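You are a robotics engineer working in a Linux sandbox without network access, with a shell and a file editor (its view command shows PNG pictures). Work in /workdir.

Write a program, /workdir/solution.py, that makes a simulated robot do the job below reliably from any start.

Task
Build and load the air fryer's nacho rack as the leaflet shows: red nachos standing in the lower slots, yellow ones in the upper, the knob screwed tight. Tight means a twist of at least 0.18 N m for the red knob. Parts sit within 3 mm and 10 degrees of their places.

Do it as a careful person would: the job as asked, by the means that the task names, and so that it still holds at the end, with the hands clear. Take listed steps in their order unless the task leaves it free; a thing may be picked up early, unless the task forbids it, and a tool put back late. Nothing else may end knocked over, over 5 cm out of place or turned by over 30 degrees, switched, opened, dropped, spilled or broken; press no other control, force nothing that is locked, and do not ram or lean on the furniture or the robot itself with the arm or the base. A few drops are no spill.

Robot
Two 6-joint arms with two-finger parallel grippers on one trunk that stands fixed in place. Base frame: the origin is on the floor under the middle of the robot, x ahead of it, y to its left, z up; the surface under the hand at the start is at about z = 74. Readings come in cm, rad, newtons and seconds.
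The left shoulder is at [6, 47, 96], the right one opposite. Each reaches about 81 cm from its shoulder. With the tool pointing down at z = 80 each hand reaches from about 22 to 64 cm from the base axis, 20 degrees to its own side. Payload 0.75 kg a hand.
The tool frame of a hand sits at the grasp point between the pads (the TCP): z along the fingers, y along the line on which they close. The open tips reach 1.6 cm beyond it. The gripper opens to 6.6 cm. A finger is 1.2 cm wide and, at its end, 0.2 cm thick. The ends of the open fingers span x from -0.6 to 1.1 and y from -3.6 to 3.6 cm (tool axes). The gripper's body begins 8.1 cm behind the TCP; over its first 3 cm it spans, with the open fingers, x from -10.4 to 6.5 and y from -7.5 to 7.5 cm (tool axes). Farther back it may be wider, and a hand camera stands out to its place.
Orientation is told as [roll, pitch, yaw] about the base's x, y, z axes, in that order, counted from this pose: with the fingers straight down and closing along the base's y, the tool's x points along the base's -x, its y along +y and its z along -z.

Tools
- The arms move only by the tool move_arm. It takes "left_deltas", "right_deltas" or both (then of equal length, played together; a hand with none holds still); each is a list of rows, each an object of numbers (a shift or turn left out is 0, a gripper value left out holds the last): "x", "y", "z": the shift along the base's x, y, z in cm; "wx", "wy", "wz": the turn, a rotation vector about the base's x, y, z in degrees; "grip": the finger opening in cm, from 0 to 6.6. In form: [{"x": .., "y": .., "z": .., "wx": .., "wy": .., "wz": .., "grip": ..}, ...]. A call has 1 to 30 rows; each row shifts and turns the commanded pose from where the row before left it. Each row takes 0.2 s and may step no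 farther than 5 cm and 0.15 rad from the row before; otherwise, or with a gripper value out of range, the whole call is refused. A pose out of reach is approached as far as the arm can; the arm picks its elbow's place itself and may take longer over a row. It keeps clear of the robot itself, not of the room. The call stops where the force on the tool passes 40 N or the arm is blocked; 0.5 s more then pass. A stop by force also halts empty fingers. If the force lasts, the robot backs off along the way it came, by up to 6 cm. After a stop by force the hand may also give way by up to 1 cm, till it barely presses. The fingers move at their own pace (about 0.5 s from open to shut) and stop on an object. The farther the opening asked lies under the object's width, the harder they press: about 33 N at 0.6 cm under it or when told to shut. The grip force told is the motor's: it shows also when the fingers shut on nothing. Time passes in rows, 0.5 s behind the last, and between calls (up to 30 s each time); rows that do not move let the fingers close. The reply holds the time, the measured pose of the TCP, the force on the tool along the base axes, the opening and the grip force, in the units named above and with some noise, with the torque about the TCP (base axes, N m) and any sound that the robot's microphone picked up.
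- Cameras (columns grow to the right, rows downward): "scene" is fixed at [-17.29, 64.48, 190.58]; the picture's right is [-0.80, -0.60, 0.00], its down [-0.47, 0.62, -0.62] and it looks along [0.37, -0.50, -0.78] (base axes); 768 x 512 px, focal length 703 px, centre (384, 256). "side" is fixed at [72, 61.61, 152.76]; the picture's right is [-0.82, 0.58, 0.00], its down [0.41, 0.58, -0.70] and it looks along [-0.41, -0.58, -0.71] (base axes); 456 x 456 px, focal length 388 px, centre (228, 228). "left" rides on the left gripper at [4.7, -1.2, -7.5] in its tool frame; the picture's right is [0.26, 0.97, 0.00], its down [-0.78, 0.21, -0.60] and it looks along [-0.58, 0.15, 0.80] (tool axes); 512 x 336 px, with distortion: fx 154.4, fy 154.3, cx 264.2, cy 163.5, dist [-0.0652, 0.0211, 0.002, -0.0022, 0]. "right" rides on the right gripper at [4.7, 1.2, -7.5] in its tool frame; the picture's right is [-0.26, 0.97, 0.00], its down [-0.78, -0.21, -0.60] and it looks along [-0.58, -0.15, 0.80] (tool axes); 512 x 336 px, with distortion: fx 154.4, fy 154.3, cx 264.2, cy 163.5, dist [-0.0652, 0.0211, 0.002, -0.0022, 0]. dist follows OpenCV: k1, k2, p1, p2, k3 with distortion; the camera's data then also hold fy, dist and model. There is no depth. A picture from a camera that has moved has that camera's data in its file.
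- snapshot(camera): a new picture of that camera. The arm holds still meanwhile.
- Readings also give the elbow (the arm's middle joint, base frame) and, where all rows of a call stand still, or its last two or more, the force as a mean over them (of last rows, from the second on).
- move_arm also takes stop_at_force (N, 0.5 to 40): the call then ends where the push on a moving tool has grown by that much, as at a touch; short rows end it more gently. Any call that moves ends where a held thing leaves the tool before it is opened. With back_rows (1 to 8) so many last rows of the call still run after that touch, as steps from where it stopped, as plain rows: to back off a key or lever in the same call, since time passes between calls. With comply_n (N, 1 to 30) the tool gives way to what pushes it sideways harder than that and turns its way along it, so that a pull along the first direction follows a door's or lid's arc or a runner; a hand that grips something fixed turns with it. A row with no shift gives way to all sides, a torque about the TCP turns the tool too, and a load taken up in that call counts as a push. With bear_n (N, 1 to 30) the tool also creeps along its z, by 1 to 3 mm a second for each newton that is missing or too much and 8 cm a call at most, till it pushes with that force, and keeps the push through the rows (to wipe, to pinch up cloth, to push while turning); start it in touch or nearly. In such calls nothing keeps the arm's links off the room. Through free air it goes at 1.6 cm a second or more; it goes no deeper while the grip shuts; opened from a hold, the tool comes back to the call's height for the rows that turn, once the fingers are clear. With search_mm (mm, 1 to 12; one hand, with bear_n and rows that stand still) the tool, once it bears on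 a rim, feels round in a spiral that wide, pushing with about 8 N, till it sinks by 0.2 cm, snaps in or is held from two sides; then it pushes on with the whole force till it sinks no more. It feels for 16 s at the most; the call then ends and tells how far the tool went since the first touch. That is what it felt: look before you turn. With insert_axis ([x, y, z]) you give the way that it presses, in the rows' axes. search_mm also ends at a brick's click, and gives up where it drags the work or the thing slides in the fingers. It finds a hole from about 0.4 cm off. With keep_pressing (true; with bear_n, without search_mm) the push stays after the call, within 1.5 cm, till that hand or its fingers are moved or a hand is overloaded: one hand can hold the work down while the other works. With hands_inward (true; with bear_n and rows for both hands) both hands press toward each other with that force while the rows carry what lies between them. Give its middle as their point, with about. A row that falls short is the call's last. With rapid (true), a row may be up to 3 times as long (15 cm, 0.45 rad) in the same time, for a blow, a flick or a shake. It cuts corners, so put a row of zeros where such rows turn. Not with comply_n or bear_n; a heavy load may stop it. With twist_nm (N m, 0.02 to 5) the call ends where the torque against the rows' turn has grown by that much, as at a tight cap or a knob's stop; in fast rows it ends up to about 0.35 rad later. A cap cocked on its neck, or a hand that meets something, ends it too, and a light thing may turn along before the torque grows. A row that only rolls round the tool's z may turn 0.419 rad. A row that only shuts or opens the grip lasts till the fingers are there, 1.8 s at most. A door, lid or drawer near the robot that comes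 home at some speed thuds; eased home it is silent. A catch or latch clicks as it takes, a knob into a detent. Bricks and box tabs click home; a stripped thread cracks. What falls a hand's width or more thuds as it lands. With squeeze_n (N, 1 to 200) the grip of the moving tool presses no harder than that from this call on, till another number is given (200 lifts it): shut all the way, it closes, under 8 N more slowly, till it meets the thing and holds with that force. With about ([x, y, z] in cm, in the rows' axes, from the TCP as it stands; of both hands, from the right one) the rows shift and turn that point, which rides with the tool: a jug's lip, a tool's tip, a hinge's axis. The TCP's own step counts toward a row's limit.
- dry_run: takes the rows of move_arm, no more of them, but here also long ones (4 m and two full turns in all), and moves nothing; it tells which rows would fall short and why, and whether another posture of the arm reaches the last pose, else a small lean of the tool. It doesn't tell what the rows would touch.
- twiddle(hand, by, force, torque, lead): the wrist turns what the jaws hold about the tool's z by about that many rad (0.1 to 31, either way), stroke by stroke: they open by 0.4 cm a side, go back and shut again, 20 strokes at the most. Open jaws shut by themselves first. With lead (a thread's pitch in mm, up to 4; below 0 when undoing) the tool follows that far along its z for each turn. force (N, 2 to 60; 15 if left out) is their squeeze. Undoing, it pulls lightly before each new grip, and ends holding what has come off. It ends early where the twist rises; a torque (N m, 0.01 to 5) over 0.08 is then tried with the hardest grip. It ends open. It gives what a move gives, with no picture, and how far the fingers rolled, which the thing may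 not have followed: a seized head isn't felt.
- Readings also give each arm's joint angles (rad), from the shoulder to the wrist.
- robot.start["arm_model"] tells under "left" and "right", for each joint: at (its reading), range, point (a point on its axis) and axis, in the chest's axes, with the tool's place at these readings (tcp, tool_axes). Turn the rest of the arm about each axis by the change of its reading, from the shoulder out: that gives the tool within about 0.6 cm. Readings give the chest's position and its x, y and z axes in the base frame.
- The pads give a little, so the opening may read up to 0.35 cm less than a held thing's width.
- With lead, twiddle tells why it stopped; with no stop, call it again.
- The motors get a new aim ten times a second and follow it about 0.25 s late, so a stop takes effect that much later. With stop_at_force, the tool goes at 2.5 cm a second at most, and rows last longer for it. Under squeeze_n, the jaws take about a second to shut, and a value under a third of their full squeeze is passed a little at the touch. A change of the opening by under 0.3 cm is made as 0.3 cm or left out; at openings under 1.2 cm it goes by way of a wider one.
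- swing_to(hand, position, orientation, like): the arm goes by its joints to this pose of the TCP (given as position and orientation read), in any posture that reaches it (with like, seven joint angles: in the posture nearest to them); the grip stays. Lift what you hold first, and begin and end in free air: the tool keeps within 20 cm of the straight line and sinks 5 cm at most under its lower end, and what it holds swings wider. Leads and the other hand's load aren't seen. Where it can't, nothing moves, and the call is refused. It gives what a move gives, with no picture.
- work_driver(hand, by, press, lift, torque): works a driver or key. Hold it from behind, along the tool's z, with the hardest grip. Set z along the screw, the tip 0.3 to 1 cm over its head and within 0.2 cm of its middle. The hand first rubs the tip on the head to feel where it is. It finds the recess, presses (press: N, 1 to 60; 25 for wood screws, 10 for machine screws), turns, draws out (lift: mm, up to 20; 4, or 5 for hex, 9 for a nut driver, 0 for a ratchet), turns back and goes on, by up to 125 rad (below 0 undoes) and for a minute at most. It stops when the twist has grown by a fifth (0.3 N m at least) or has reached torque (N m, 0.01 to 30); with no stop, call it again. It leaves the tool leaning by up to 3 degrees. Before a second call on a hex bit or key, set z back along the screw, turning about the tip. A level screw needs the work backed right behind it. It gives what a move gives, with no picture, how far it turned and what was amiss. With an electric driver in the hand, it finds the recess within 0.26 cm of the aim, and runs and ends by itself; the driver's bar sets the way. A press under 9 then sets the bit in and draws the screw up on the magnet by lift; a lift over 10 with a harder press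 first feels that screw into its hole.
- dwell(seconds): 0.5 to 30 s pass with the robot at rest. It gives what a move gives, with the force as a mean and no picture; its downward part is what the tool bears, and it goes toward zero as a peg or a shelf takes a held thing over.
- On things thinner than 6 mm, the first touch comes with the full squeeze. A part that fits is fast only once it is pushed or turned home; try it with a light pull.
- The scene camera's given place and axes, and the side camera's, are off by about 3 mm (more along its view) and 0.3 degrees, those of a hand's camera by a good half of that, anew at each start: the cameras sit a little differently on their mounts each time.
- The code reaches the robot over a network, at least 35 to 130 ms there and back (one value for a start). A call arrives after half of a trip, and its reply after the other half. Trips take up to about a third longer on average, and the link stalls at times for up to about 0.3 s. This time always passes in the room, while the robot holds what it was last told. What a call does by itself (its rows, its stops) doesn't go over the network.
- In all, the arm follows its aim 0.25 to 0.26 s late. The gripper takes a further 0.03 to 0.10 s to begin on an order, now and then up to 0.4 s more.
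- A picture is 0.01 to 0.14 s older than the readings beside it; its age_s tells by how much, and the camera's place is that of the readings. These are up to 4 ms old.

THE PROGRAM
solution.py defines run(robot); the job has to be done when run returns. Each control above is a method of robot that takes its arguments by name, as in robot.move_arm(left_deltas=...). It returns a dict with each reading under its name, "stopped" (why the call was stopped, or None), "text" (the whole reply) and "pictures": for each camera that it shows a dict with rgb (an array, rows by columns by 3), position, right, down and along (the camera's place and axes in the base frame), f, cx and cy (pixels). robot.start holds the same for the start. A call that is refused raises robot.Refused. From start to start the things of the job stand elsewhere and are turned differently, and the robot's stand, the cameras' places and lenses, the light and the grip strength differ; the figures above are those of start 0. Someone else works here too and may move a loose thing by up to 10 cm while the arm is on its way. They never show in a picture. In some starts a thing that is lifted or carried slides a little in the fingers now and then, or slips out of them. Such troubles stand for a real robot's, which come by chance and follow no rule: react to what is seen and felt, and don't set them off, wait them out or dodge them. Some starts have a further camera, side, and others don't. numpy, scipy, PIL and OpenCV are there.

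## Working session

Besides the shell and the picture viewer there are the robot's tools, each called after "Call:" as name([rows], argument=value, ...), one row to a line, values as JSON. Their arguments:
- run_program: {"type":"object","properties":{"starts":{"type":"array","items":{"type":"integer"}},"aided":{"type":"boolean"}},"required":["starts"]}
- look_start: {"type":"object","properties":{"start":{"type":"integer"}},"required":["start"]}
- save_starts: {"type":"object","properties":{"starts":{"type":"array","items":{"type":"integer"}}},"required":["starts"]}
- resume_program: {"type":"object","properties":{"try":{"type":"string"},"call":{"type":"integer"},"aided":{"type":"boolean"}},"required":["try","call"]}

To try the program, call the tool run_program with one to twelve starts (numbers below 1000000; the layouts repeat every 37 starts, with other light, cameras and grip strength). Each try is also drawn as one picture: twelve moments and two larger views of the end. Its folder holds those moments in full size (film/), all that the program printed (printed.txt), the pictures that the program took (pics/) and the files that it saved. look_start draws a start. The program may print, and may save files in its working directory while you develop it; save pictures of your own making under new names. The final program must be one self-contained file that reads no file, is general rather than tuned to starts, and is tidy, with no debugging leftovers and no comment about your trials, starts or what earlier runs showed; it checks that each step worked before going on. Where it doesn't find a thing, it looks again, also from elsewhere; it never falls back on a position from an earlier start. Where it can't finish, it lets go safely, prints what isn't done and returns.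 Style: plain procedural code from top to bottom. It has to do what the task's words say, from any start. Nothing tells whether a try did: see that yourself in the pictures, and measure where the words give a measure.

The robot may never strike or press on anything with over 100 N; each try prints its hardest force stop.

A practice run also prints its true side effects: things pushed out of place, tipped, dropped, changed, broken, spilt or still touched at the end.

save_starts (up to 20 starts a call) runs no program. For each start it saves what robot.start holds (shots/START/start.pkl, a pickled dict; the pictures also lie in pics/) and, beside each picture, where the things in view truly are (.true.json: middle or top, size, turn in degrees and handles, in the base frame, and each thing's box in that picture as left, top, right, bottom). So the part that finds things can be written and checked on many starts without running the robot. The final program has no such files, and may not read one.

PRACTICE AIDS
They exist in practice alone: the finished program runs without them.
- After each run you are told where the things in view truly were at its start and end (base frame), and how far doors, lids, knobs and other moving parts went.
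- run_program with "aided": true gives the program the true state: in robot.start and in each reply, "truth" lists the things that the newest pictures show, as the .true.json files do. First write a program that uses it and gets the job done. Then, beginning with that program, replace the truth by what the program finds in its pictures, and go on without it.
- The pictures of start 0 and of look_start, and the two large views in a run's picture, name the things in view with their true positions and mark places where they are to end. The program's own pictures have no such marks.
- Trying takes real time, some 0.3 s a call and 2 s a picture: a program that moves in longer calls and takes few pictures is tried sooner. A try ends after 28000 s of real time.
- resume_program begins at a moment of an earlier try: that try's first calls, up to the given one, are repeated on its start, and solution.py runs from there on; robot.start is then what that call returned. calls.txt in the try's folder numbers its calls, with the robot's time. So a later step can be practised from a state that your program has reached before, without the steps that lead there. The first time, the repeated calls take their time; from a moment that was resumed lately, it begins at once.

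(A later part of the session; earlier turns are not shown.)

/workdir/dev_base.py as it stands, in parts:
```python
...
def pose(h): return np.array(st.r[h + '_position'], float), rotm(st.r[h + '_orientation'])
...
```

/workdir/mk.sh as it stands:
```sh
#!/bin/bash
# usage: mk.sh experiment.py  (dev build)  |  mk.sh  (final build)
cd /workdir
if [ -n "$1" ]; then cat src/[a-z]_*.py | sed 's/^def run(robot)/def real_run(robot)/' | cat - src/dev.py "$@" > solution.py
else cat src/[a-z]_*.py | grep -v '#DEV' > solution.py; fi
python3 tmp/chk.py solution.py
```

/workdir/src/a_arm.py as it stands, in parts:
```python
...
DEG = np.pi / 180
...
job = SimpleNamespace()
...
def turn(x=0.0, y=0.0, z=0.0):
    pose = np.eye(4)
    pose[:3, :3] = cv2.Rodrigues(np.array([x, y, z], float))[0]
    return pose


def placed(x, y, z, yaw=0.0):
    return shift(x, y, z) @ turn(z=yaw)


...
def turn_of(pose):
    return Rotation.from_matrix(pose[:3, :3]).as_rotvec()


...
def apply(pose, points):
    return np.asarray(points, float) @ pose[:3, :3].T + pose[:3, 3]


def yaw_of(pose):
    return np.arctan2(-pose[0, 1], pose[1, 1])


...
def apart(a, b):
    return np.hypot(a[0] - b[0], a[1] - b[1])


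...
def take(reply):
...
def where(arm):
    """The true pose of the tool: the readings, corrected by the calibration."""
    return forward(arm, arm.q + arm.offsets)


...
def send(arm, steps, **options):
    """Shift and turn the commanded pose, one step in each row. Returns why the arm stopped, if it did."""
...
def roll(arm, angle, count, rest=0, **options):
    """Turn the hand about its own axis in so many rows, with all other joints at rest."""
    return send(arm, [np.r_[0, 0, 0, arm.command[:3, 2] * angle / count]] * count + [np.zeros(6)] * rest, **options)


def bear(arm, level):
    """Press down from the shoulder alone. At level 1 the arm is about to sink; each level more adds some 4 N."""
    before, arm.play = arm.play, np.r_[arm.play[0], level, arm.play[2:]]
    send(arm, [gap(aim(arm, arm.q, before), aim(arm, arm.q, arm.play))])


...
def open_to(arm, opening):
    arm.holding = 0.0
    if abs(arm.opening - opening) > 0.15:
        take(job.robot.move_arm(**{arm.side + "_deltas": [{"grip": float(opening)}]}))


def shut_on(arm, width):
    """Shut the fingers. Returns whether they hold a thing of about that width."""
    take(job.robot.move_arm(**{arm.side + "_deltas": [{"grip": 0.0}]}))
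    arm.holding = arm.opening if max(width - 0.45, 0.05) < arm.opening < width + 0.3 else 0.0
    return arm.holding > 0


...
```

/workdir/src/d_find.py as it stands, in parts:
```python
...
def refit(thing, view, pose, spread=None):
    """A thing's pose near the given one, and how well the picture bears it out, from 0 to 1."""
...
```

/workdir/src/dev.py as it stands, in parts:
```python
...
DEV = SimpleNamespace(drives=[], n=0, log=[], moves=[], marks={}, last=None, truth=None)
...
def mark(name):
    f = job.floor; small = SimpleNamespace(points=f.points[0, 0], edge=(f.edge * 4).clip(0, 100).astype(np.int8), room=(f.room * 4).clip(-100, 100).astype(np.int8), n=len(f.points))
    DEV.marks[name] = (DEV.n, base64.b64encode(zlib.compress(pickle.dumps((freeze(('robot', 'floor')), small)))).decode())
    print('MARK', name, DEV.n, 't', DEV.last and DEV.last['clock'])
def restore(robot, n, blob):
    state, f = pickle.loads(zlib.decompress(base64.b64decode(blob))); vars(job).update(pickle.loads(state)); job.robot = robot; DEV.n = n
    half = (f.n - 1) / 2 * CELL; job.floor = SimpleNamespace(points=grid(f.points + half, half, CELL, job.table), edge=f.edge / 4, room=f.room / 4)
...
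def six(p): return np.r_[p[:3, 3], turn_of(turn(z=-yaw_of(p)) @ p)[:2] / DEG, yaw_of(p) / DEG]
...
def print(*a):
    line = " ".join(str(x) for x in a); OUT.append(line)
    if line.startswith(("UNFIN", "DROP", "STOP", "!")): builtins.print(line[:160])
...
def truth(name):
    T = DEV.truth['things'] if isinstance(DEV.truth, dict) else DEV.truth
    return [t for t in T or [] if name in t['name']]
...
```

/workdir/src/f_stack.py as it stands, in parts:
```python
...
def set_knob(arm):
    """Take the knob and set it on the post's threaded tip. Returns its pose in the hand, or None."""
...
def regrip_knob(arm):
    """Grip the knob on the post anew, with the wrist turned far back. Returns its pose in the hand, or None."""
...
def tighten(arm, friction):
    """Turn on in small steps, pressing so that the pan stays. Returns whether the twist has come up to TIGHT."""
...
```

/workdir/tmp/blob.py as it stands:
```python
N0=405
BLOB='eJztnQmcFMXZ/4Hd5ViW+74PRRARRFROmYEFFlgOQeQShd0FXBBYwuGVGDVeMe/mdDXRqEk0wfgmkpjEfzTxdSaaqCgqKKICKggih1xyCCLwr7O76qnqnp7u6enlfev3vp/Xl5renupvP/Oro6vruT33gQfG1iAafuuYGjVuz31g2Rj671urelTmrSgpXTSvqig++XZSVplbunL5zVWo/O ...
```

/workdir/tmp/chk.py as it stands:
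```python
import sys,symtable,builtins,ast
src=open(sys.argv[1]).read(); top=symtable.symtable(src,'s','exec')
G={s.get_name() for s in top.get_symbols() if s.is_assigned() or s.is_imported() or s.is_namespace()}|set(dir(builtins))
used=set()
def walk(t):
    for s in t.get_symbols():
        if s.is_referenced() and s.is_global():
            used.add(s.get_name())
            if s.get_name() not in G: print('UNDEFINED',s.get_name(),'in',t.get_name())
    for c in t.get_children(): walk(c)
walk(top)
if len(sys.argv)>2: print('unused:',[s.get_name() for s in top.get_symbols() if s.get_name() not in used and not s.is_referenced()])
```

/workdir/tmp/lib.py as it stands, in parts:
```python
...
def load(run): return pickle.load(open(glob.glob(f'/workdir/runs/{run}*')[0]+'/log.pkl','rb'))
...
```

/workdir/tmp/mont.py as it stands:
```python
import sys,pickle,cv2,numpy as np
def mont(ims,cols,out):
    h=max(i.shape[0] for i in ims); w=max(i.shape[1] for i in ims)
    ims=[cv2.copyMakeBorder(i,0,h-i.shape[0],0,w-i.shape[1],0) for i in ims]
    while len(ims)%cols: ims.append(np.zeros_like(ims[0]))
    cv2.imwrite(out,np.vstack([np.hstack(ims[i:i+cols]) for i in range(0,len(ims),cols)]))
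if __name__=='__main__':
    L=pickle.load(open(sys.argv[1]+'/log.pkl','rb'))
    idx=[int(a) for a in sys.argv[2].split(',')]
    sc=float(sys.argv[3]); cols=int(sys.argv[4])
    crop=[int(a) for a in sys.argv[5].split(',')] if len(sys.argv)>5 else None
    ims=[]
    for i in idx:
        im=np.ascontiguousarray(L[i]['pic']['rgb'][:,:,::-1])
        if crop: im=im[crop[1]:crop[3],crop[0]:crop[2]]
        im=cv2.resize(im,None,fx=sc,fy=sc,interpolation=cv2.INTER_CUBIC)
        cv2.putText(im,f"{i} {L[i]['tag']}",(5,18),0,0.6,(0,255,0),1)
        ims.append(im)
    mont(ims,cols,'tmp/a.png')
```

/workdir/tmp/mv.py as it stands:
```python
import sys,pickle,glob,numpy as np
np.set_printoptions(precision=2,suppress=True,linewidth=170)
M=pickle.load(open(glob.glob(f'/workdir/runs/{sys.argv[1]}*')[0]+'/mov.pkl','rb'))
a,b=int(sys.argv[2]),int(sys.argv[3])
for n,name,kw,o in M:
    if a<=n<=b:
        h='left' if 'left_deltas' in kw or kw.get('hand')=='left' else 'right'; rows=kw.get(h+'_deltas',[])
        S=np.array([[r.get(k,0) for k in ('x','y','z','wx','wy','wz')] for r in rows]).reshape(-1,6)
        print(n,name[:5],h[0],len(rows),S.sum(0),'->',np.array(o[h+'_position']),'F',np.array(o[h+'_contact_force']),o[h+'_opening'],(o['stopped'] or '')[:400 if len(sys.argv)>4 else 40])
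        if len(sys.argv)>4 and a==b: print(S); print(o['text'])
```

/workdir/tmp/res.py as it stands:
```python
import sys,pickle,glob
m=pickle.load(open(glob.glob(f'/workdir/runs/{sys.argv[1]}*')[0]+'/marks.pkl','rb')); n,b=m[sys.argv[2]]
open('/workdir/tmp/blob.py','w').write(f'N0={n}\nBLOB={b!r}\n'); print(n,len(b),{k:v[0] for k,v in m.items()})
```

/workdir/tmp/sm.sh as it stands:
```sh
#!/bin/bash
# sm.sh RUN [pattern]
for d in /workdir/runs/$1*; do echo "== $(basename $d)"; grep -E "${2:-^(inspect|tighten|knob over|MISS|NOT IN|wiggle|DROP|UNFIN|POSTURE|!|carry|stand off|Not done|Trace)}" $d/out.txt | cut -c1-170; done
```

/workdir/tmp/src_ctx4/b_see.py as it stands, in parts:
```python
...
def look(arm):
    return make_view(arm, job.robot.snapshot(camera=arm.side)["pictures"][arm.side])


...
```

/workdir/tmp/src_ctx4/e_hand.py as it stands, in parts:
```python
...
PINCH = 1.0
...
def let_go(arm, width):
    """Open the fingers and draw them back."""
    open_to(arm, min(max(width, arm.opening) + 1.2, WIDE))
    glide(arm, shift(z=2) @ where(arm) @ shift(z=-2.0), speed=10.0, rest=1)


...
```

```bash
cd /workdir && tmp/sm.sh 031 "^(stroke|knob|MARK 5)" | cut -c1-175; python3 tmp/mv.py 031_start6 655 675 | cut -c1-150; grep -A22 "^stroke 6[56]" runs/031_start6/out.txt | head -32 | cut -c1-130
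```

```text
== 031_start1
MARK 5 592 t 802.7
knob right 0.9
knob rests [-1.1 -0.1 -0.3 -0.5  0.3  0.1]
stroke 620 q5 2.55 [  33.39   -2.49   83.11    2.13   -2.7  -131.42] over seat 0.42 0.0 2.62 [([33.5, -2.9, 79.1], -136.0)]
stroke 635 q5 2.57 [ 33.39  -2.67  83.     2.1   -4.81 -44.43] over seat 0.3 0.0 2.62 [([33.5, -2.7, 79.1], -135.0)]
stroke 652 q5 2.58 [33.53 -2.11 82.89  0.05 -5.78 44.25] over seat 0.2 0.05 2.62 [([33.5, -2.7, 79.1], -135.0)]
stroke 668 q5 2.58 [ 33.59  -2.11  82.86  -0.13  -3.79 137.42] over seat 0.16 0.12 2.62 [([33.7, -2.4, 79.1], -139.0)]
stroke 683 q5 2.57 [  33.65   -2.16   82.72    2.86   -3.54 -133.18] over seat 0.03 -0.02 2.66 [([33.8, -2.2, 79.1], -139.0)]
stroke 699 q5 2.58 [ 33.57  -2.18  82.57   3.24  -5.72 -40.98] over seat -0.13 0.04 2.66 [([33.7, -2.1, 79.1], -139.0)]
stroke 717 q5 2.57 [33.52 -2.   82.58  1.38 -5.18 44.51] over seat -0.11 0.08 2.62 [([33.7, -2.1, 79.1], -139.0)]
stroke 732 q5 2.57 [ 33.75  -2.12  82.41   0.99  -3.15 138.51] over seat -0.28 0.03 2.66 [([33.9, -2.5, 79.1], -141.0)]
stroke 754 q5 0.7 [ 34.12  -1.71  82.46   2.71  -5.76 -28.23] over seat -0.23 0.06 2.66 [([33.9, -2.2, 79.1], -141.0)]
knob over seat -0.2174710227246326
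== 031_start16
== 031_start22
MARK 5 744 t 990.3
knob right 0.6
knob rests [-0.4  0.1  0.7 -0.1 -0.   0. ]
stroke 771 q5 2.56 [ 34.05  -1.16  83.46   1.69  -0.71 -82.67] over seat 0.55 0.11 2.59 [([32.5, -0.2, 79.1], -54.0)]
stroke 787 q5 2.55 [34.08 -1.04 83.3   2.47 -1.2   2.61] over seat 0.39 0.09 2.63 [([32.5, -0.2, 79.1], -54.0)]
stroke 804 q5 2.55 [34.05 -1.05 83.2   2.07 -1.8  96.68] over seat 0.29 0.12 2.65 [([32.5, -0.2, 79.1], -54.0)]
stroke 821 q5 2.55 [  34.1    -1.21   83.18    1.8    -0.9  -174.39] over seat 0.28 0.04 2.63 [([32.5, -0.2, 79.1], -54.0)]
stroke 840 q5 2.56 [ 34.06  -1.28  83.06   2.22  -0.41 -85.66] over seat 0.16 0.04 2.63 [([32.5, -0.2, 79.1], -54.0)]
stroke 857 q5 2.56 [34.18 -1.04 82.95  3.45 -1.2   4.85] over seat 0.04 0.07 2.63 [([32.5, -0.5, 79.1], -54.0)]
stroke 875 q5 2.54 [34.13 -1.32 82.9   2.54 -2.25 94.07] over seat -0.01 0.05 2.63 [([32.6, -0.6, 79.1], -54.0)]
stroke 892 q5 2.55 [  34.16   -1.44   82.84    2.03   -1.2  -174.72] over seat -0.07 -0.02 2.65 [([32.6, -0.4, 79.1], -54.0)]
stroke 913 q5 0.12 [34.05 -1.64 82.8   1.96 -0.72 54.22] over seat -0.11 0.05 2.65 [([32.6, -0.4, 79.1], -54.0)]
knob over seat -0.11189049926482575
== 031_start6
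MARK 5 557 t 728.4
knob left inf
knob left 1.0
knob rests [ 2.4  0.9  0.3 -0.2 -0.1 -0. ]
stroke 612 q5 2.56 [  39.59    3.83   83.48   -1.25    0.81 -144.68] over seat 0.55 0.05 2.75 [([39.9, 3.6, 79.1], -137.0)]
stroke 631 q5 2.56 [ 39.55   3.93  83.26  -2.8    1.75 -64.17] over seat 0.33 0.07 2.64 [([40.0, 3.5, 79.1], -139.0)]
stroke 649 q5 2.56 [39.33  3.91 83.11 -2.22  3.27 24.98] over seat 0.18 0.04 2.64 [([39.9, 3.6, 79.1], -140.0)]
stroke 667 q5 2.57 [ 39.18   3.93  82.96   0.01   1.74 113.08] over seat 0.03 0.06 2.64 [([39.9, 3.6, 79.1], -140.0)]
stroke 683 q5 2.57 [  39.12    3.93   82.91   -0.57   -0.35 -156.75] over seat -0.03 0.06 2.64 [([39.7, 3.6, 79.1], -141.0)]
stroke 700 q5 2.57 [ 39.18   3.94  82.91  -3.2   -0.02 -66.03] over seat -0.02 0.05 2.64 [([39.7, 3.6, 79.1], -141.0)]
stroke 719 q5 2.57 [39.19  3.96 82.8  -1.98  2.22 26.54] over seat -0.13 0.06 2.64 [([39.6, 3.6, 79.1], -142.0)]
stroke 735 q5 2.57 [ 38.86   3.97  82.7   -0.04   2.08 111.02] over seat -0.24 0.05 2.64 [([39.5, 3.6, 79.1], -142.0)]
stroke 755 q5 -0.02 [39.14  3.89 82.72 -1.89  1.98 -8.01] over seat -0.21 0.03 2.64 [([39.3, 3.7, 79.1], -144.0)]
knob over seat -0.22365866662969758
655 move_ l 30 [ -0.1    0.26  -1.28  -1.93   6.78 136.19] -> [39.23  3.14 88.84] F [ 2.9 -4.2  3.6] 4.64 
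656 move_ l 1 [0. 0. 0. 0. 0. 0.] -> [39.23  3.15 88.79] F [-5.3  5.1  1.6] 4.64 
658 move_ l 2 [ 0.09 -0.25 -1.31 -0.07 -1.98 -0.36] -> [39.53  2.88 87.65] F [ 2.3 -2.1  5.1] 4.64 
659 move_ l 1 [-0.08  0.11 -0.6  -0.34  0.47  0.09] -> [39.41  3.01 86.84] F [ 3.9 -3.5  4.2] 4.64 
660 move_ l 1 [ 0.1   0.02 -0.45 -0.23  0.08  0.12] -> [39.28  2.98 86.42] F [ 3.3 -5.6  2.6] 4.64 
661 move_ l 1 [ 0.36 -0.08  0.32  0.11 -0.64  0.23] -> [39.52  2.98 86.6 ] F [-10.9  15.5  -1.3] 4.64 
662 move_ l 1 [-0.4  -0.02 -0.57  0.38  0.13 -0.36] -> [39.52  2.92 86.36] F [ 2.4 -2.9  4.8] 4.64 
663 move_ l 1 [-0.04  0.2   0.06 -0.02  0.96 -0.02] -> [39.21  3.11 86.22] F [-8.1 11.4  0.8] 4.64 
664 move_ l 1 [0 0 0 0 0 0] -> [39.25  3.13 86.23] F [-5.8  7.6  1.6] 2.64 
665 move_ l 1 [-0.04  0.05 -0.35  0.29  0.23  0.  ] -> [39.28  3.13 86.24] F [ 2.9 -5.9  7.6] 2.64 
666 move_ l 4 [ 0.    0.    0.   -0.05 -0.36 -5.72] -> [39.29  3.13 86.23] F [-2.7  1.8  3.9] 2.64 
667 move_ l 30 [   0.      0.      0.     -2.27  -16.66 -265.15] -> [39.16  3.1  86.01] F [-11.   14.1   0.1] 2.64 
668 move_ l 1 [ 0.14 -0.17  1.18 -0.96 -0.77 -0.  ] -> [39.18  3.1  86.02] F [-9.3 11.  -5.1] 2.64 
669 move_ l 1 [0 0 0 0 0 0] -> [39.3   3.06 86.03] F [-0.5  1.9 -1.5] 3.84 
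670 move_ l 4 [ 0.33 -0.22  5.84 -1.62 -1.44  0.11] -> [39.56  3.09 90.38] F [ 0.9 -0.8 -6.8] 3.84 
671 move_ l 1 [0 0 0 0 0 0] -> [39.63  3.03 90.59] F [ 10.3 -12.8  -2.1] 4.64 
672 move_ l 30 [ -0.56   0.07  -2.71  -0.74   9.28 134.18] -> [39.25  2.97 90.09] F [-5.4  7.7 -0.8] 4.64 
673 move_ l 30 [ -0.28   0.23  -1.26  -2.13   7.08 134.95] -> [39.13  2.9  89.33] F [ 0.8 -2.5  4.8] 4.64 
674 move_ l 1 [0. 0. 0. 0. 0. 0.] -> [39.12  2.89 89.25] F [ 1.7 -1.1  4.6] 4.64 
stroke 667 q5 2.57 [ 39.18   3.93  82.96   0.01   1.74 113.08] over seat 0.03 0.06 2.64 [([39.9, 3.6, 79.1], -140.0)]
  refit knob [ 39.44   3.95  83.08  -0.14   1.86 112.94] 0.77 36
  lower 677 0.6 [-0.4 -0.9  6.  -0.   0.2  0. ] [ 2.1 -4.3  4.4] 4.64
  lower 678 0.6 [ 1.   0.7 -0.8  0.  -0.3  0.4] [ 2.7 -3.5  4.2] 4.64
  lower 679 -0.08 [-0.4  0.3 -1.9 -0.1 -0.   0.1] [-6.9  9.7 -0.4] 4.64
  took 2.64 [-0.3  0.1 -1.2  0.1  0.2  0. ]
stroke 683 q5 2.57 [  39.12    3.93   82.91   -0.57   -0.35 -156.75] over seat -0.03 0.06 2.64 [([39.7, 3.6, 79.1], -141.0)]
  refit knob [  39.34    4.02   83.05   -0.59   -0.45 -156.3 ] 0.76 37
  lower 693 0.6 [-0.8 -2.   8.3 -0.  -0.1 -0.1] [ 2.1 -2.6  4.8] 4.64
  lower 694 0.2 [-1.  -0.1  3.4  0.2 -0.   0.1] [ 2.3 -4.8  4.3] 4.64
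  lower 695 0.34 [-0.7  0.4  1.   0.  -0.1  0. ] [ 2.4 -3.5  3.9] 4.64
  lower 696 0.1 [-0.3  0.7  0.7 -0.2  0.2  0. ] [-11.1  13.7  -0.2] 4.64
  took 2.64 [ 0.4  0.3  0.9 -0.3  0.3  0. ]
stroke 700 q5 2.57 [ 39.18   3.94  82.91  -3.2   -0.02 -66.03] over seat -0.02 0.05 2.64 [([39.7, 3.6, 79.1], -141.0)]
  refit knob [ 39.23   3.96  83.01  -2.98  -0.05 -63.55] 0.77 37
  lower 710 0.2 [-1.1 -0.5  9.6  0.1 -0.   0. ] [-9.8 12.5  0.2] 4.64
  lower 711 0.6 [0.1 1.1 3.1 0.1 0.  0.1] [ 2.4 -3.9  3.8] 4.64
  lower 712 0.2 [ 0.4 -0.1  1.6 -0.   0.2 -0.1] [-10.   13.7   0.2] 4.64
  lower 713 0.16 [ 0.8 -0.7 -0.4  0.  -0.1 -0.2] [ 0.7 -1.8  4.3] 4.64
  lower 714 -0.04 [-1.1  0.3 -2.   0.4  0.2  0.3] [-0.2  2.   1.9] 4.64
  lower 715 -0.2 [-0.7  0.9 -3.3  0.2  0.6 -0.2] [-11.2  14.3   0.1] 4.64
  took 2.64 [-0.1  0.7 -3.3  0.1  0.5 -0.2]
stroke 719 q5 2.57 [39.19  3.96 82.8  -1.98  2.22 26.54] over seat -0.13 0.06 2.64 [([39.6, 3.6, 79.1], -142.0)]
```

```bash
cd /workdir && python3 tmp/res.py 031_start6 5 && cat > tmp/e7.py <<'E'
def reds():
    look(job.main); R = min(truth('rack'), key=lambda t: t['centre'][2]); P = truth('pan')[0]
    r = [apart(t['centre'], R['centre']) - 5.3 for t in truth('red')]
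    return '%s %s mean %.3f %s' % (P['centre'][:2], P['yaw'], np.mean(r), np.array(r))
def stroke_test(arm, held, squeeze, level, count):
    knob = job.knob
    for _ in range(count):
        if level: bear(arm, level)
        roll(arm, 0.1, 1, rest=3)
        stop = roll(arm, 2.55 - arm.q[5], 30, twist_nm=0.12)
        knob.pose = placed(*(where(arm) @ held)[:3, 3], yaw_of(where(arm) @ held))
        print('stroke', DEV.n, round(arm.q[5], 2), six(knob.pose), round(arm.twist, 2), arm.opening, reds())
        if stop: break
        bear(arm, 0.3); let_go(arm, knob.width)
        send(arm, [np.zeros(6)], squeeze_n=squeeze)
        held = regrip_knob(arm)
        if held is None: break
def experiment(robot):
    restore(robot, N0, BLOB); take(robot.start); arm = job.main; knob = job.knob
    held = None
    while held is None: held = set_knob(arm)
    job.loose = [other for other in job.loose if other is not knob]
    knob.foot, job.top = job.pan.height, job.pan.height + knob.height
    print(reds()); mark('set')
    send(arm, [np.zeros(6)], squeeze_n=3)
    stroke_test(arm, held, 3, 1.3, 10)
E
./mk.sh tmp/blob.py tmp/e7.py
```

```text
557 26820 {'survey': 49, '1': 112, '2': 170, '3': 209, '4': 502, '5': 557, '6': 760, '7': 1001, '8': 1015}
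```

Call:
resume_program(try="031_start6", call=557, aided=true)

```text
start 6: the program ran to its end; ended at 892 s after 92 calls; force stops 0; side effects: none; picture: runs/032_start6/film.png
truly, at the start (base frame, cm): black drip pan middle [57.0, 2.0, 79.1], turned -90.0 degrees; round slotted rack middle [49.8, 22.8, 75.0], turned -85.0 degrees; round slotted rack middle [47.5, -17.5, 75.0], turned -78.0 degrees; black riser middle [65.5, 14.7, 75.8], turned -154.0 degrees; red chilli nacho middle [51.7, 39.2, 77.5], turned -93.0 degrees; red chilli nacho middle [57.9, 38.8, 77.5], turned -93.0 degrees; red chilli nacho middle [60.9, 38.6, 77.5], turned -93.0 degrees; red chilli nacho middle [70.2, 38.1, 77.5], turned -93.0 degrees; red chilli nacho middle [40.5, -36.2, 77.5], turned -84.0 degrees; red chilli nacho middle [49.8, -35.2, 77.5], turned -84.0 degrees; red chilli nacho middle [52.8, -34.9, 77.5], turned -84.0 degrees; red chilli nacho middle [59.0, -34.3, 77.5], turned -84.0 degrees; yellow corn nacho middle [54.8, 39.0, 77.5], turned -93.0 degrees; yellow corn nacho middle [64.0, 38.4, 77.5], turned -93.0 degrees; yellow corn nacho middle [67.1, 38.2, 77.5], turned -93.0 degrees; yellow corn nacho middle [73.3, 37.9, 77.5], turned -93.0 degrees
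truly, at the end (base frame, cm): black drip pan middle [38.8, 3.5, 79.1], turned -146.0 degrees; round slotted rack middle [38.8, 3.5, 76.1], turned -145.0 degrees; round slotted rack middle [38.8, 3.5, 81.8], turned -57.0 degrees; black riser middle [38.8, 3.5, 79.0], turned 178.0 degrees; red chilli nacho middle [35.8, 7.8, 77.7], turned -55.0 degrees; red chilli nacho middle [39.8, 8.7, 77.7], turned -100.0 degrees; red chilli nacho middle [43.9, 2.4, 77.7], turned -10.0 degrees; red chilli nacho middle [41.5, -1.0, 77.7], turned -55.0 degrees; red chilli nacho middle [34.4, 0.8, 77.7], turned -145.0 degrees; red chilli nacho middle [37.9, -1.7, 77.7], turned -100.0 degrees; red chilli nacho middle [33.8, 4.7, 77.7], turned 170.0 degrees; yellow corn nacho middle [43.6, 39.7, 77.5], turned -93.0 degrees; yellow corn nacho middle [52.9, 39.2, 77.5], turned -93.0 degrees; yellow corn nacho middle [56.0, 39.0, 77.5], turned -93.0 degrees; yellow corn nacho middle [62.1, 38.7, 77.5], turned -94.0 degrees; yellow corn nacho middle [38.3, -36.4, 77.5], turned -84.0 degrees
```

```bash
cd /workdir && cat runs/032*/out.txt | cut -c1-190
```

```text
knob left inf
carry knob left 10.1 [ 61.87  22.7   77.18  -0.   -10.   -24.26] [ 54.68  26.73  77.18  -0.   -10.   -24.26]
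knob left 0.7
knob rests [ 2.6  1.   0.6  0.2 -0.3  0.2]
[40.1, 3.5] -139.0 mean -0.052 [ 0.01  0.01 -0.09 -0.04 -0.18  0.01 -0.1  -0.04]
MARK set 608 t 795.1
stroke 612 2.54 [  39.37    3.95   82.99    0.      0.   -157.94] 0.08 2.74 [39.9, 3.6] -139.0 mean -0.055 [ 0.01  0.   -0.1  -0.04 -0.11  0.01 -0.1  -0.11]
stroke 630 2.57 [ 39.1    4.02  81.89   0.     0.   -68.8 ] 0.16 2.48 [38.8, 3.9] -148.0 mean -0.075 [-0.11  0.02 -0.   -0.05 -0.19 -0.02 -0.22 -0.02]
pan route [[38.6, 3.9]] [54.02 60.43] left
pan route [[38.5, 3.9]] [54.01 60.4 ] left
pan route [[38.5, 3.9]] [54.03 60.4 ] left
```

```bash
cd /workdir && ls runs | tail -3
python3 tmp/res.py 032 set && python3 tmp/mv.py 032 606 632 | cut -c1-140
```

```text
031_start22
031_start6
032_start6
608 26868 {'set': 608}
606 move_ l 1 [ 0.07 -0.29  0.18 -0.23 -0.42 -0.19] -> [39.74  3.16 86.47] F [-12.3  21.4   1.2] 2.64 
607 move_ l 1 [-0.55  0.09 -0.42  0.51  0.84  0.12] -> [39.74  3.14 86.47] F [ 7.1 -2.4 11. ] 2.64 
609 move_ l 1 [0. 0. 0. 0. 0. 0.] -> [39.65  3.09 86.42] F [ 6.1 -2.6  7. ] 2.74 
610 move_ l 1 [-0.04  0.05 -0.35  0.29  0.23 -0.  ] -> [39.62  3.08 86.37] F [ 5.3 -0.4  6.9] 2.74 
611 move_ l 4 [ 0.    0.    0.   -0.09 -0.12 -5.73] -> [39.45  3.02 86.26] F [-6.2 14.3  4.8] 2.72 
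612 move_ l 30 [   0.      0.      0.     -1.94   -2.7  -126.38] -> [39.4   2.99 85.87] F [-8.9 15.4  1. ] 2.74 
614 move_ l 1 [ 0.14 -0.18  1.2  -0.99 -0.76 -0.  ] -> [39.37  3.   85.88] F [-3.5  7.2 -4.6] 2.74 
615 move_ l 1 [0 0 0 0 0 0] -> [38.97  2.7  85.91] F [ 5.2 -6.2 -0.4] 3.94 
616 move_ l 4 [ 0.36 -0.23  5.93 -1.6  -1.26 -0.03] -> [39.08  2.36 90.19] F [ 1.  -0.2 -6.5] 3.94 
617 move_ l 1 [0. 0. 0. 0. 0. 0.] -> [39.08  2.34 90.24] F [ 1.3 -1.4 -6.4] 3.94 
618 move_ l 1 [0 0 0 0 0 0] -> [39.07  2.33 90.46] F [-1.   0.6 -6.7] 4.64 
619 move_ l 30 [  0.01   0.47  -0.68  -3.08   8.43 139.34] -> [39.29  2.84 90.16] F [ 12.9 -15.   -0.2] 4.64 
620 move_ l 29 [  0.06   0.6   -3.17   0.5    8.12 129.44] -> [39.32  3.29 88.77] F [ 1.7 -4.1  3.3] 4.64 
622 move_ l 2 [ 0.26 -0.24 -1.22 -0.38 -1.93 -0.36] -> [39.78  3.04 87.84] F [ 4.2 -4.5  2.9] 4.64 
623 move_ l 1 [-0.08  0.09 -0.6  -0.18  0.59  0.43] -> [39.51  3.06 87.18] F [ 2.5 -3.2  3.7] 4.64 
624 move_ l 1 [ 0.54 -0.06  0.16 -0.25 -0.69 -0.26] -> [39.75  3.16 87.17] F [-11.7  14.6   0.3] 4.64 
625 move_ l 1 [-0.37  0.12 -0.96  0.46  0.94 -0.03] -> [39.69  3.12 86.81] F [ 2.  -3.2  3.8] 4.64 
626 move_ l 1 [ 0.02  0.02 -0.36  0.3  -0.27 -0.32] -> [39.7   3.21 86.49] F [ 2.3 -1.6  4.6] 4.64 
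627 move_ l 1 [0 0 0 0 0 0] -> [39.68  3.22 86.2 ] F [ 1.7 -4.6  5.7] 2.72 
628 move_ l 1 [-0.04  0.05 -0.35  0.29  0.23  0.  ] -> [39.65  3.23 86.19] F [-10.1  12.8   2.1] 2.72 
629 move_ l 4 [ 0.    0.    0.   -0.   -0.35 -5.72] -> [39.64  3.21 86.18] F [-2.2  3.   4.8] 2.72 
630 move_ l 30 [   0.      0.      0.     -0.18  -15.94 -262.13] -> [39.09  3.15 84.83] F [-8.7  6.4  0.3] 2.48 
632 move_ l 1 [ 0.15 -0.19  1.18 -0.97 -0.76 -0.  ] -> [39.11  3.2  84.87] F [-9.7  8.7 -4.3] 2.48 
```

```bash
cd /workdir && cat > tmp/e7.py <<'E'
def reds():
    look(job.main); R = min(truth('rack'), key=lambda t: t['centre'][2]); P = truth('pan')[0]
    r = [apart(t['centre'], R['centre']) - 5.3 for t in truth('red')]
    return '%s %s mean %.3f %s' % (P['centre'][:2], P['yaw'], np.mean(r), np.array(r))
def stroke_test(arm, squeeze, level, count):
    knob = job.knob
    for _ in range(count):
        bear(arm, 0.0); let_go(arm, knob.width)
        send(arm, [np.zeros(6)], squeeze_n=squeeze)
        held = regrip_knob(arm)
        if held is None: break
        z = knob.pose[2, 3]
        bear(arm, level)
        roll(arm, 0.1, 1, rest=3)
        stop = roll(arm, 2.55 - arm.q[5], 30, twist_nm=0.12)
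        knob.pose = placed(*(where(arm) @ held)[:2, 3], z, yaw_of(where(arm) @ held))
        print('stroke', DEV.n, round(arm.q[5], 2), 'seen z', round(z, 2), (where(arm) @ held)[:3, 3], round(arm.twist, 2), arm.opening, reds())
        if stop: break
    bear(arm, 0.0); let_go(arm, knob.width)
def experiment(robot):
    restore(robot, N0, BLOB); take(robot.start); arm = job.main; knob = job.knob
    knob.pose = placed(*apply(where(arm), (0, 0, PINCH + knob.pinch)), yaw_of(where(arm)))
    stroke_test(arm, SQ, LV, 11)
SQ, LV = 3, 0.0
E
./mk.sh tmp/blob.py tmp/e7.py
```

```text
(no output)
```

Call:
resume_program(try="032_start6", call=608, aided=true)

```text
start 6: the program crashed; ended at 1141 s after 187 calls; force stops 0; side effects: nr knob is still touched; picture: runs/033_start6/film.png
truly, at the start (base frame, cm): black drip pan middle [57.0, 2.0, 79.1], turned -90.0 degrees; round slotted rack middle [49.8, 22.8, 75.0], turned -85.0 degrees; round slotted rack middle [47.5, -17.5, 75.0], turned -78.0 degrees; black riser middle [65.5, 14.7, 75.8], turned -154.0 degrees; red chilli nacho middle [51.7, 39.2, 77.5], turned -93.0 degrees; red chilli nacho middle [57.9, 38.8, 77.5], turned -93.0 degrees; red chilli nacho middle [60.9, 38.6, 77.5], turned -93.0 degrees; red chilli nacho middle [70.2, 38.1, 77.5], turned -93.0 degrees; red chilli nacho middle [40.5, -36.2, 77.5], turned -84.0 degrees; red chilli nacho middle [49.8, -35.2, 77.5], turned -84.0 degrees; red chilli nacho middle [52.8, -34.9, 77.5], turned -84.0 degrees; red chilli nacho middle [59.0, -34.3, 77.5], turned -84.0 degrees; yellow corn nacho middle [54.8, 39.0, 77.5], turned -93.0 degrees; yellow corn nacho middle [64.0, 38.4, 77.5], turned -93.0 degrees; yellow corn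 nacho middle [67.1, 38.2, 77.5], turned -93.0 degrees; yellow corn nacho middle [73.3, 37.9, 77.5], turned -93.0 degrees
truly, at the end (base frame, cm): black drip pan middle [40.5, 3.1, 79.1], turned -149.0 degrees; round slotted rack middle [40.5, 3.1, 76.1], turned -148.0 degrees; round slotted rack middle [40.5, 3.1, 81.8], turned -61.0 degrees; red chilli nacho middle [45.5, 1.7, 77.7], turned -13.0 degrees; red chilli nacho middle [43.1, -1.5, 77.7], turned -58.0 degrees; red chilli nacho middle [36.2, 0.4, 77.7], turned -148.0 degrees; red chilli nacho middle [39.3, -2.0, 77.7], turned -103.0 degrees; red chilli nacho middle [45.1, 5.6, 77.7], turned -148.0 degrees; yellow corn nacho middle [43.6, 39.7, 77.5], turned -93.0 degrees; yellow corn nacho middle [52.9, 39.2, 77.5], turned -93.0 degrees; yellow corn nacho middle [56.0, 39.0, 77.5], turned -93.0 degrees; yellow corn nacho middle [62.1, 38.7, 77.5], turned -94.0 degrees; yellow corn nacho middle [38.3, -36.4, 77.5], turned -84.0 degrees; yellow corn nacho middle [44.5, -35.8, 77.5], turned -84.0 degrees; yellow corn nacho middle [47.5, -35.5, 77.5], turned -84.0 degrees; yellow corn nacho middle [56.8, -34.5, 77.5], turned -84.0 degrees
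STOPPED 795 stopped in row 13 (left hand): the held thing left the tool; the commanded pose is now the measured one 0.9020580841681248
DROPPED 795 2.79 [39.61  4.06 85.45]
Traceback (most recent call last):
  File "solution.py", line 1667, in run
    try: experiment(Spy(robot))
         ~~~~~~~~~~^^^^^^^^^^^^
  File "solution.py", line 1707, in experiment
    stroke_test(arm, SQ, LV, 11)
    ~~~~~~~~~~~^^^^^^^^^^^^^^^^^
  File "solution.py", line 1699, in stroke_test
    stop = roll(arm, 2.55 - arm.q[5], 30, twist_nm=0.12)
  File "solution.py", line 191, in roll
    return send(arm, [np.r_[0, 0, 0, arm.command[:3, 2] * angle / count]] * count + [np.zeros(6)] * rest, **options)
  File "solution.py", line 164, in send
    raise Dropped()
<run_path>.Dropped
```

```bash
cd /workdir && cat runs/033*/out.txt | cut -c1-190
```

```text
stroke 624 2.56 seen z 83.46 [39.77  3.83 84.3 ] 0.1 2.75 [40.0, 3.6] -139.0 mean -0.065 [ 0.01 -0.1  -0.04 -0.18  0.01 -0.1  -0.07]
stroke 644 2.56 seen z 83.42 [39.61  3.91 84.1 ] 0.08 2.75 [39.9, 3.6] -139.0 mean -0.077 [ 0.01 -0.2  -0.1  -0.1   0.01 -0.1  -0.07]
stroke 661 2.58 seen z 83.4 [39.78  3.86 83.95] 0.06 2.7 [39.9, 3.6] -140.0 mean -0.067 [-0.06 -0.08 -0.02 -0.1   0.02 -0.1  -0.13]
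stroke 679 2.56 seen z 83.32 [39.46  3.92 84.09] 0.08 2.7 [39.8, 3.6] -140.0 mean -0.078 [-0.06 -0.08 -0.02 -0.18  0.02 -0.1  -0.13]
stroke 697 2.57 seen z 83.25 [39.65  3.9  83.95] 0.07 2.74 [39.8, 3.6] -140.0 mean -0.101 [-0.13 -0.08 -0.02 -0.18  0.02 -0.19 -0.13]
stroke 717 2.57 seen z 83.14 [39.55  3.92 83.6 ] 0.09 2.75 [39.8, 3.6] -141.0 mean -0.088 [-0.06 -0.18 -0.08 -0.1   0.02 -0.09 -0.13]
stroke 735 2.57 seen z 83.04 [39.32  3.99 83.82] 0.07 2.79 [39.6, 3.6] -141.0 mean -0.085 [ 0.02 -0.18 -0.08 -0.16  0.02 -0.08 -0.13]
stroke 754 2.57 seen z 82.97 [39.48  3.95 83.57] 0.1 2.77 [39.7, 3.6] -141.0 mean -0.098 [-0.05 -0.18 -0.08 -0.16  0.02 -0.18 -0.05]
stroke 774 2.57 seen z 82.94 [39.75  3.74 83.85] 0.04 2.74 [39.5, 3.6] -144.0 mean -0.102 [-0.1  -0.25 -0.03 -0.11  0.06 -0.16 -0.11]
STOPPED 795 stopped in row 13 (left hand): the held thing left the tool; the commanded pose is now the measured one 0.9020580841681248
DROPPED 795 2.79 [39.61  4.06 85.45]
```

```bash
cd /workdir && cat > tmp/e7.py <<'E'
def reds(tag):
    v = look(job.main); R = min(truth('rack'), key=lambda t: t['centre'][2]); P = truth('pan')[0]
    r = [apart(t['centre'], R['centre']) - 5.3 for t in truth('red')]
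    seen, merit = refit(job.tier, v, job.tier.pose, (0.5, 0.5, 0.2, 0.05, 0.05, 0.1))
    print(tag, DEV.n, P['centre'], P['yaw'], 'mean %.3f' % np.mean(r), len(r), 'hand', where(job.main)[:3, 3], 'tier', seen[:3, 3], (turn_of(seen @ turn(z=-yaw_of(seen)))[:2] / DEG), round(merit, 2), job.main.opening)
def experiment(robot):
    restore(robot, N0, BLOB); take(robot.start); arm = job.main; knob = job.knob
    knob.pose = placed(*apply(where(arm), (0, 0, PINCH + knob.pinch)), yaw_of(where(arm)))
    bear(arm, 0.3); let_go(arm, knob.width)
    for k in range(2):
        regrip_knob(arm); reds('grip'); bear(arm, 1.3); reds('bear')
        for j in range(6): roll(arm, 0.78, 5); reds('  part')
        bear(arm, 0.3); let_go(arm, knob.width)
    regrip_knob(arm); bear(arm, 0.7); reds('P1')
    for k in range(15): open_to(arm, 3.6); shut_on(arm, 2.65)
    reds('after shuts')
    for k in range(10): bear(arm, 1.3); bear(arm, 0.3)
    reds('after bears'); bear(arm, 0.7)
    for k in range(4): roll(arm, 4.7, 30); roll(arm, -4.7, 30); reds('rolls 0.7')
    bear(arm, 1.6)
    for k in range(4): roll(arm, 4.7, 30); roll(arm, -4.7, 30); reds('rolls 1.6')
    bear(arm, 0.3); let_go(arm, knob.width)
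E
./mk.sh tmp/blob.py tmp/e7.py
```

```text
(no output)
```

Call:
resume_program(try="032_start6", call=608, aided=true)

```text
start 6: the program ran to its end; ended at 1046 s after 150 calls; force stops 0; side effects: none; picture: runs/034_start6/film.png
truly, at the start (base frame, cm): black drip pan middle [57.0, 2.0, 79.1], turned -90.0 degrees; round slotted rack middle [49.8, 22.8, 75.0], turned -85.0 degrees; round slotted rack middle [47.5, -17.5, 75.0], turned -78.0 degrees; black riser middle [65.5, 14.7, 75.8], turned -154.0 degrees; red chilli nacho middle [51.7, 39.2, 77.5], turned -93.0 degrees; red chilli nacho middle [57.9, 38.8, 77.5], turned -93.0 degrees; red chilli nacho middle [60.9, 38.6, 77.5], turned -93.0 degrees; red chilli nacho middle [70.2, 38.1, 77.5], turned -93.0 degrees; red chilli nacho middle [40.5, -36.2, 77.5], turned -84.0 degrees; red chilli nacho middle [49.8, -35.2, 77.5], turned -84.0 degrees; red chilli nacho middle [52.8, -34.9, 77.5], turned -84.0 degrees; red chilli nacho middle [59.0, -34.3, 77.5], turned -84.0 degrees; yellow corn nacho middle [54.8, 39.0, 77.5], turned -93.0 degrees; yellow corn nacho middle [64.0, 38.4, 77.5], turned -93.0 degrees; yellow corn nacho middle [67.1, 38.2, 77.5], turned -93.0 degrees; yellow corn nacho middle [73.3, 37.9, 77.5], turned -93.0 degrees
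truly, at the end (base frame, cm): black drip pan middle [39.3, 3.9, 79.1], turned -142.0 degrees; round slotted rack middle [39.3, 4.0, 76.1], turned -141.0 degrees; round slotted rack middle [39.2, 3.9, 81.8], turned -52.0 degrees; red chilli nacho middle [44.2, 3.5, 77.7], turned -6.0 degrees; red chilli nacho middle [42.2, -0.1, 77.7], turned -51.0 degrees; red chilli nacho middle [35.2, 1.0, 77.7], turned -141.0 degrees; red chilli nacho middle [38.5, -1.3, 77.7], turned -96.0 degrees; red chilli nacho middle [34.3, 4.4, 77.7], turned 174.0 degrees; red chilli nacho middle [43.1, 7.1, 77.7], turned -141.0 degrees; yellow corn nacho middle [43.6, 39.7, 77.5], turned -93.0 degrees; yellow corn nacho middle [52.9, 39.2, 77.5], turned -93.0 degrees; yellow corn nacho middle [56.0, 39.0, 77.5], turned -93.0 degrees; yellow corn nacho middle [62.1, 38.7, 77.5], turned -94.0 degrees; yellow corn nacho middle [38.3, -36.4, 77.5], turned -84.0 degrees; yellow corn nacho middle [44.5, -35.8, 77.5], turned -84.0 degrees; yellow corn nacho middle [47.5, -35.5, 77.5], turned -84.0 degrees
```

```bash
cd /workdir && cat runs/034*/out.txt | cut -c1-190
```

```text
grip 623 [39.9, 3.6, 79.1] -139.0 mean -0.134 5 hand [39.59  3.9  86.57] tier [39.53  3.97 80.84] [-0.   -1.12] 0.71 2.64
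bear 625 [39.9, 3.6, 79.1] -139.0 mean -0.134 5 hand [39.58  3.9  86.57] tier [39.53  3.98 80.85] [ 0.04 -1.26] 0.71 2.64
  part 627 [39.9, 3.6, 79.1] -139.0 mean -0.134 5 hand [39.61  3.91 86.53] tier [39.53  3.98 80.84] [-0.24 -0.79] 0.77 2.64
  part 629 [39.9, 3.6, 79.1] -139.0 mean -0.145 5 hand [39.7   3.93 86.52] tier [39.6   3.99 80.84] [-0.18 -0.53] 0.66 2.64
  part 631 [40.0, 3.6, 79.1] -139.0 mean -0.130 6 hand [39.8   3.95 86.49] tier [39.62  3.98 80.85] [-0.11 -0.13] 0.7 2.64
  part 633 [39.9, 3.6, 79.1] -139.0 mean -0.134 5 hand [39.63  3.96 86.46] tier [39.54  4.   80.87] [-0.43 -1.15] 0.7 2.64
  part 635 [39.8, 3.6, 79.1] -139.0 mean -0.145 5 hand [39.46  3.95 86.44] tier [39.43  4.   80.86] [-0.26 -1.83] 0.73 2.64
  part 637 [39.8, 3.6, 79.1] -140.0 mean -0.164 5 hand [39.4   3.94 86.39] tier [39.39  3.99 80.86] [-0.52 -2.03] 0.68 2.64
grip 648 [39.6, 3.6, 79.1] -141.0 mean -0.156 5 hand [39.38  3.96 86.63] tier [39.35  4.01 80.84] [-0.01 -0.23] 0.61 2.65
bear 650 [39.7, 3.6, 79.1] -141.0 mean -0.160 5 hand [39.4   3.96 86.62] tier [39.36  4.   80.84] [-0.06 -0.14] 0.62 2.65
  part 652 [39.7, 3.6, 79.1] -141.0 mean -0.140 5 hand [39.53  3.96 86.58] tier [39.39  4.   80.84] [ 0.03 -0.17] 0.71 2.65
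  part 654 [39.7, 3.6, 79.1] -141.0 mean -0.116 6 hand [39.54  3.96 86.56] tier [39.41  4.02 80.84] [-0.22 -0.03] 0.68 2.65
  part 656 [39.7, 3.6, 79.1] -141.0 mean -0.149 6 hand [39.53  3.97 86.55] tier [39.38  4.02 80.85] [-0.17  0.02] 0.69 2.64
  part 658 [39.7, 3.6, 79.1] -141.0 mean -0.158 5 hand [39.44  3.98 86.53] tier [39.35  4.03 80.83] [-0.34 -0.79] 0.73 2.64
  part 660 [39.6, 3.6, 79.1] -141.0 mean -0.170 5 hand [39.33  3.98 86.49] tier [39.28  4.02 80.85] [-0.22 -1.46] 0.75 2.64
  part 662 [39.6, 3.6, 79.1] -141.0 mean -0.158 5 hand [39.39  3.97 86.46] tier [39.33  4.02 80.88] [-0.46 -1.12] 0.7 2.64
P1 677 [39.6, 3.6, 79.1] -141.0 mean -0.186 5 hand [39.39  3.99 86.49] tier [39.33  4.02 80.84] [-0.19 -0.3 ] 0.67 2.64
after shuts 708 [39.6, 3.6, 79.1] -141.0 mean -0.258 5 hand [39.44  4.1  86.24] tier [39.32  3.99 80.84] [-0.24 -0.64] 0.7 2.69
after bears 729 [39.5, 3.6, 79.1] -140.0 mean -0.251 5 hand [39.34  4.14 86.24] tier [39.21  4.03 80.82] [-0.04 -0.4 ] 0.63 2.69
rolls 0.7 733 [39.4, 3.7, 79.1] -141.0 mean -0.276 5 hand [39.28  4.09 86.18] tier [39.54  3.98 80.89] [0.98 5.13] 0.09 2.64
rolls 0.7 736 [39.4, 3.7, 79.1] -141.0 mean -0.276 5 hand [39.29  4.08 86.13] tier [39.64  3.95 80.91] [0.79 6.12] 0.1 2.64
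rolls 0.7 739 [39.4, 3.7, 79.1] -141.0 mean -0.276 5 hand [39.26  4.06 86.09] tier [39.58  3.95 80.94] [0.8  5.49] 0.1 2.62
rolls 0.7 742 [39.4, 3.7, 79.1] -142.0 mean -0.274 5 hand [39.24  4.08 86.05] tier [39.61  3.95 80.94] [0.84 6.1 ] 0.1 2.62
rolls 1.6 746 [39.4, 3.7, 79.1] -142.0 mean -0.274 5 hand [39.25  4.07 85.87] tier [39.56  3.99 80.94] [0.3  4.98] 0.08 2.6
rolls 1.6 749 [39.4, 3.7, 79.1] -142.0 mean -0.276 5 hand [39.31  4.02 85.65] tier [39.65  3.93 80.79] [2.51 6.8 ] 0.08 2.55
rolls 1.6 752 [39.4, 3.7, 79.1] -142.0 mean -0.235 5 hand [39.24  4.1  85.4 ] tier [39.47  3.72 81.04] [-0.72 -1.17] 0.04 2.47
rolls 1.6 755 [39.3, 3.8, 79.1] -142.0 mean -0.273 5 hand [39.14  4.12 85.16] tier [39.79  4.1  81.03] [0.19 2.14] 0.05 2.4
```

```bash
cd /workdir && cat tmp/lib.py | head -50; python3 - <<'E'
import pickle,glob,zlib,base64,numpy as np
from types import SimpleNamespace
for s in (1,6,16,22):
    m=pickle.load(open(f'/workdir/runs/031_start{s}/marks.pkl','rb')); state,f=pickle.loads(zlib.decompress(base64.b64decode(m['4'][1]))); J=pickle.loads(state)
    p=J['pan'].pose[:3,3]; i,j=np.rint((p[:2]-f.points[:2])/0.4).astype(int)
    col=f.edge[:,j]; print(s,p.round(1),'edge dist',f.edge[i,j]/4,'edge x',f.points[0]+0.4*np.argmax(col>0))
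E
```

```text
import sys,glob,pickle,json; sys.path.insert(0,'/workdir/tmp')
for _f in sorted(glob.glob('/workdir/src/[a-z]_*.py')): exec(compile(open(_f).read(),_f,'exec'))
from mont import mont
np.set_printoptions(precision=2,suppress=True,linewidth=160)
job.table=74.0; VERBOSE=False
def load(run): return pickle.load(open(glob.glob(f'/workdir/runs/{run}*')[0]+'/log.pkl','rb'))
def V(d):
    vars(job).update(pickle.loads(d['job'])); return make_view([a for a in job.arms if a.side==d['cam']][0],d['pic'])
def six(p): return np.r_[p[:3, 3], turn_of(turn(z=-yaw_of(p)) @ p)[:2] / DEG, yaw_of(p) / DEG]
def draw(view,bodies=(),S=2,box=None,text='',pts=None,gain=1.0,col=(0,255,0)):
    x0,y0,x1,y1=box if box is not None else (0,0,view.rgb.shape[1],view.rgb.shape[0])
    M=np.float32([[S,0,(.5-x0)*S-.5],[0,S,(.5-y0)*S-.5]])
    im=cv2.warpAffine(np.clip(view.rgb[...,::-1]*gain,0,255).astype(np.uint8),M,(int((x1-x0)*S),int((y1-y0)*S)),flags=cv2.INTER_CUBIC)
    P=[outline(view,b,2.0)[0] for b in bodies]+([np.asarray(pts)] if pts is not None else [])
    for p in P:
        for q in (project(view,p)-(x0,y0)+.5)*S-.5:
            if abs(q).max()<5000: cv2.circle(im,(int(round(q[0])),int(round(q[1]))),1 if S>3 else 0,col,-1)
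    cv2.putText(im,text,(3,12),0,.45,(0,255,255)); return im
def around(view,p,w,h=None):
    u=project(view,np.asarray(p,float)); h=h or w; return (int(u[0]-w),int(u[1]-h),int(u[0]-w)+2*w,int(u[1]-h)+2*h)
def show(ims,cols): mont(list(ims),cols,'/workdir/tmp/a.png')
def start_arms(s):
    st=pickle.load(open(f'/workdir/shots/{s}/start.pkl','rb')); job.arms=[new_arm(h,st) for h in ('left','right')]; take(st); return st
def fitdims(views,paint,make,x0,widths=(6,4,3,2,1.5,1.5)):
    x=np.array(x0,float); ims=[np.where(v.clear,gaussian_filter(paint(v),.6),np.nan) for v in views]
    for w in widths:
        E=[find_edges(v,im,make(x),w) for v,im in zip(views,ims)]
        def res(x):
            o=[]
            for v,(P,px,n,_) in zip(views,E):
                if not len(px): continue
                best=np.full(len(px),1e9)
                for b in make(x):
                    C=project(v,outline(v,b,0.5)[0]).astype(np.float32)
                    d=np.array([cv2.pointPolygonTest(C,(float(a),float(c)),True) for a,c in px]); best=np.where(abs(d)<abs(best),d,best)
                o.append(best)
            return np.concatenate(o)
        r=least_squares(res,x,loss='cauchy',f_scale=w/4,diff_step=None,x_scale=1,jac=lambda x:np.array([(res(x+e*.01)-res(x-e*.01))/.02 for e in np.eye(len(x))]).T,max_nfev=8); x=r.x
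    return x,np.median(abs(r.fun))
PAL=np.array([(0,0,0),(255,130,40),(60,140,200),(0,0,255),(70,70,70),(220,220,220)],np.uint8)
def topim(views,mid,half=50,z=75,S=2): return cv2.resize(PAL[top_view(views,mid,half,z)[1][::-1,::-1]],None,fx=S,fy=S,interpolation=0)
1 [33.3 -2.6 73.9] edge dist 10.75 edge x 22.8926577135555
6 [39.6  4.  74. ] edge dist 7.0 edge x 32.84313527178525
16 [44.4  8.6 74. ] edge dist 6.25 edge x 38.228028908649904
22 [32.4  0.8 74. ] edge dist 8.75 edge x 23.920787248277584
```

```bash
cd /workdir
cat > tmp/e7.py <<'E'
def reds():
    look(job.main); R = min(truth('rack'), key=lambda t: t['centre'][2]); P = truth('pan')[0]
    r = [apart(t['centre'], R['centre']) - 5.3 for t in truth('red')]
    return '%s %s mean %.3f %s' % (P['centre'][:2], P['yaw'], np.mean(r), np.array(r))
def squeeze(arm, n): take(job.robot.move_arm(**{arm.side + '_deltas': [{'grip': 0.0}]}, squeeze_n=n))
def stroke_test(arm, level, count):
    knob = job.knob
    for _ in range(count):
        bear(arm, 0.7); squeeze(arm, 3); let_go(arm, knob.width)
        held = regrip_knob(arm)
        if held is None: break
        z = knob.pose[2, 3]; squeeze(arm, 200); f = DEV.last['left_finger_force']
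        bear(arm, level)
        roll(arm, 0.1, 1, rest=3)
        stop = roll(arm, 2.55 - arm.q[5], 30, twist_nm=0.12)
        knob.pose = placed(*(where(arm) @ held)[:2, 3], z, yaw_of(where(arm) @ held))
        print('stroke', DEV.n, round(arm.q[5], 2), 'seen z', round(z, 2), (where(arm) @ held)[:3, 3], f, arm.opening, reds())
        if stop: break
    if stop: tighten(arm, 0.05)
    bear(arm, 0.7); squeeze(arm, 3); let_go(arm, knob.width); print(reds())
def experiment(robot):
    restore(robot, N0, BLOB); take(robot.start); arm = job.main; knob = job.knob
    knob.pose = placed(*apply(where(arm), (0, 0, PINCH + knob.pinch)), yaw_of(where(arm)))
    stroke_test(arm, 1.0, 11)
E
./mk.sh tmp/blob.py tmp/e7.py
```

```text
(no output)
```

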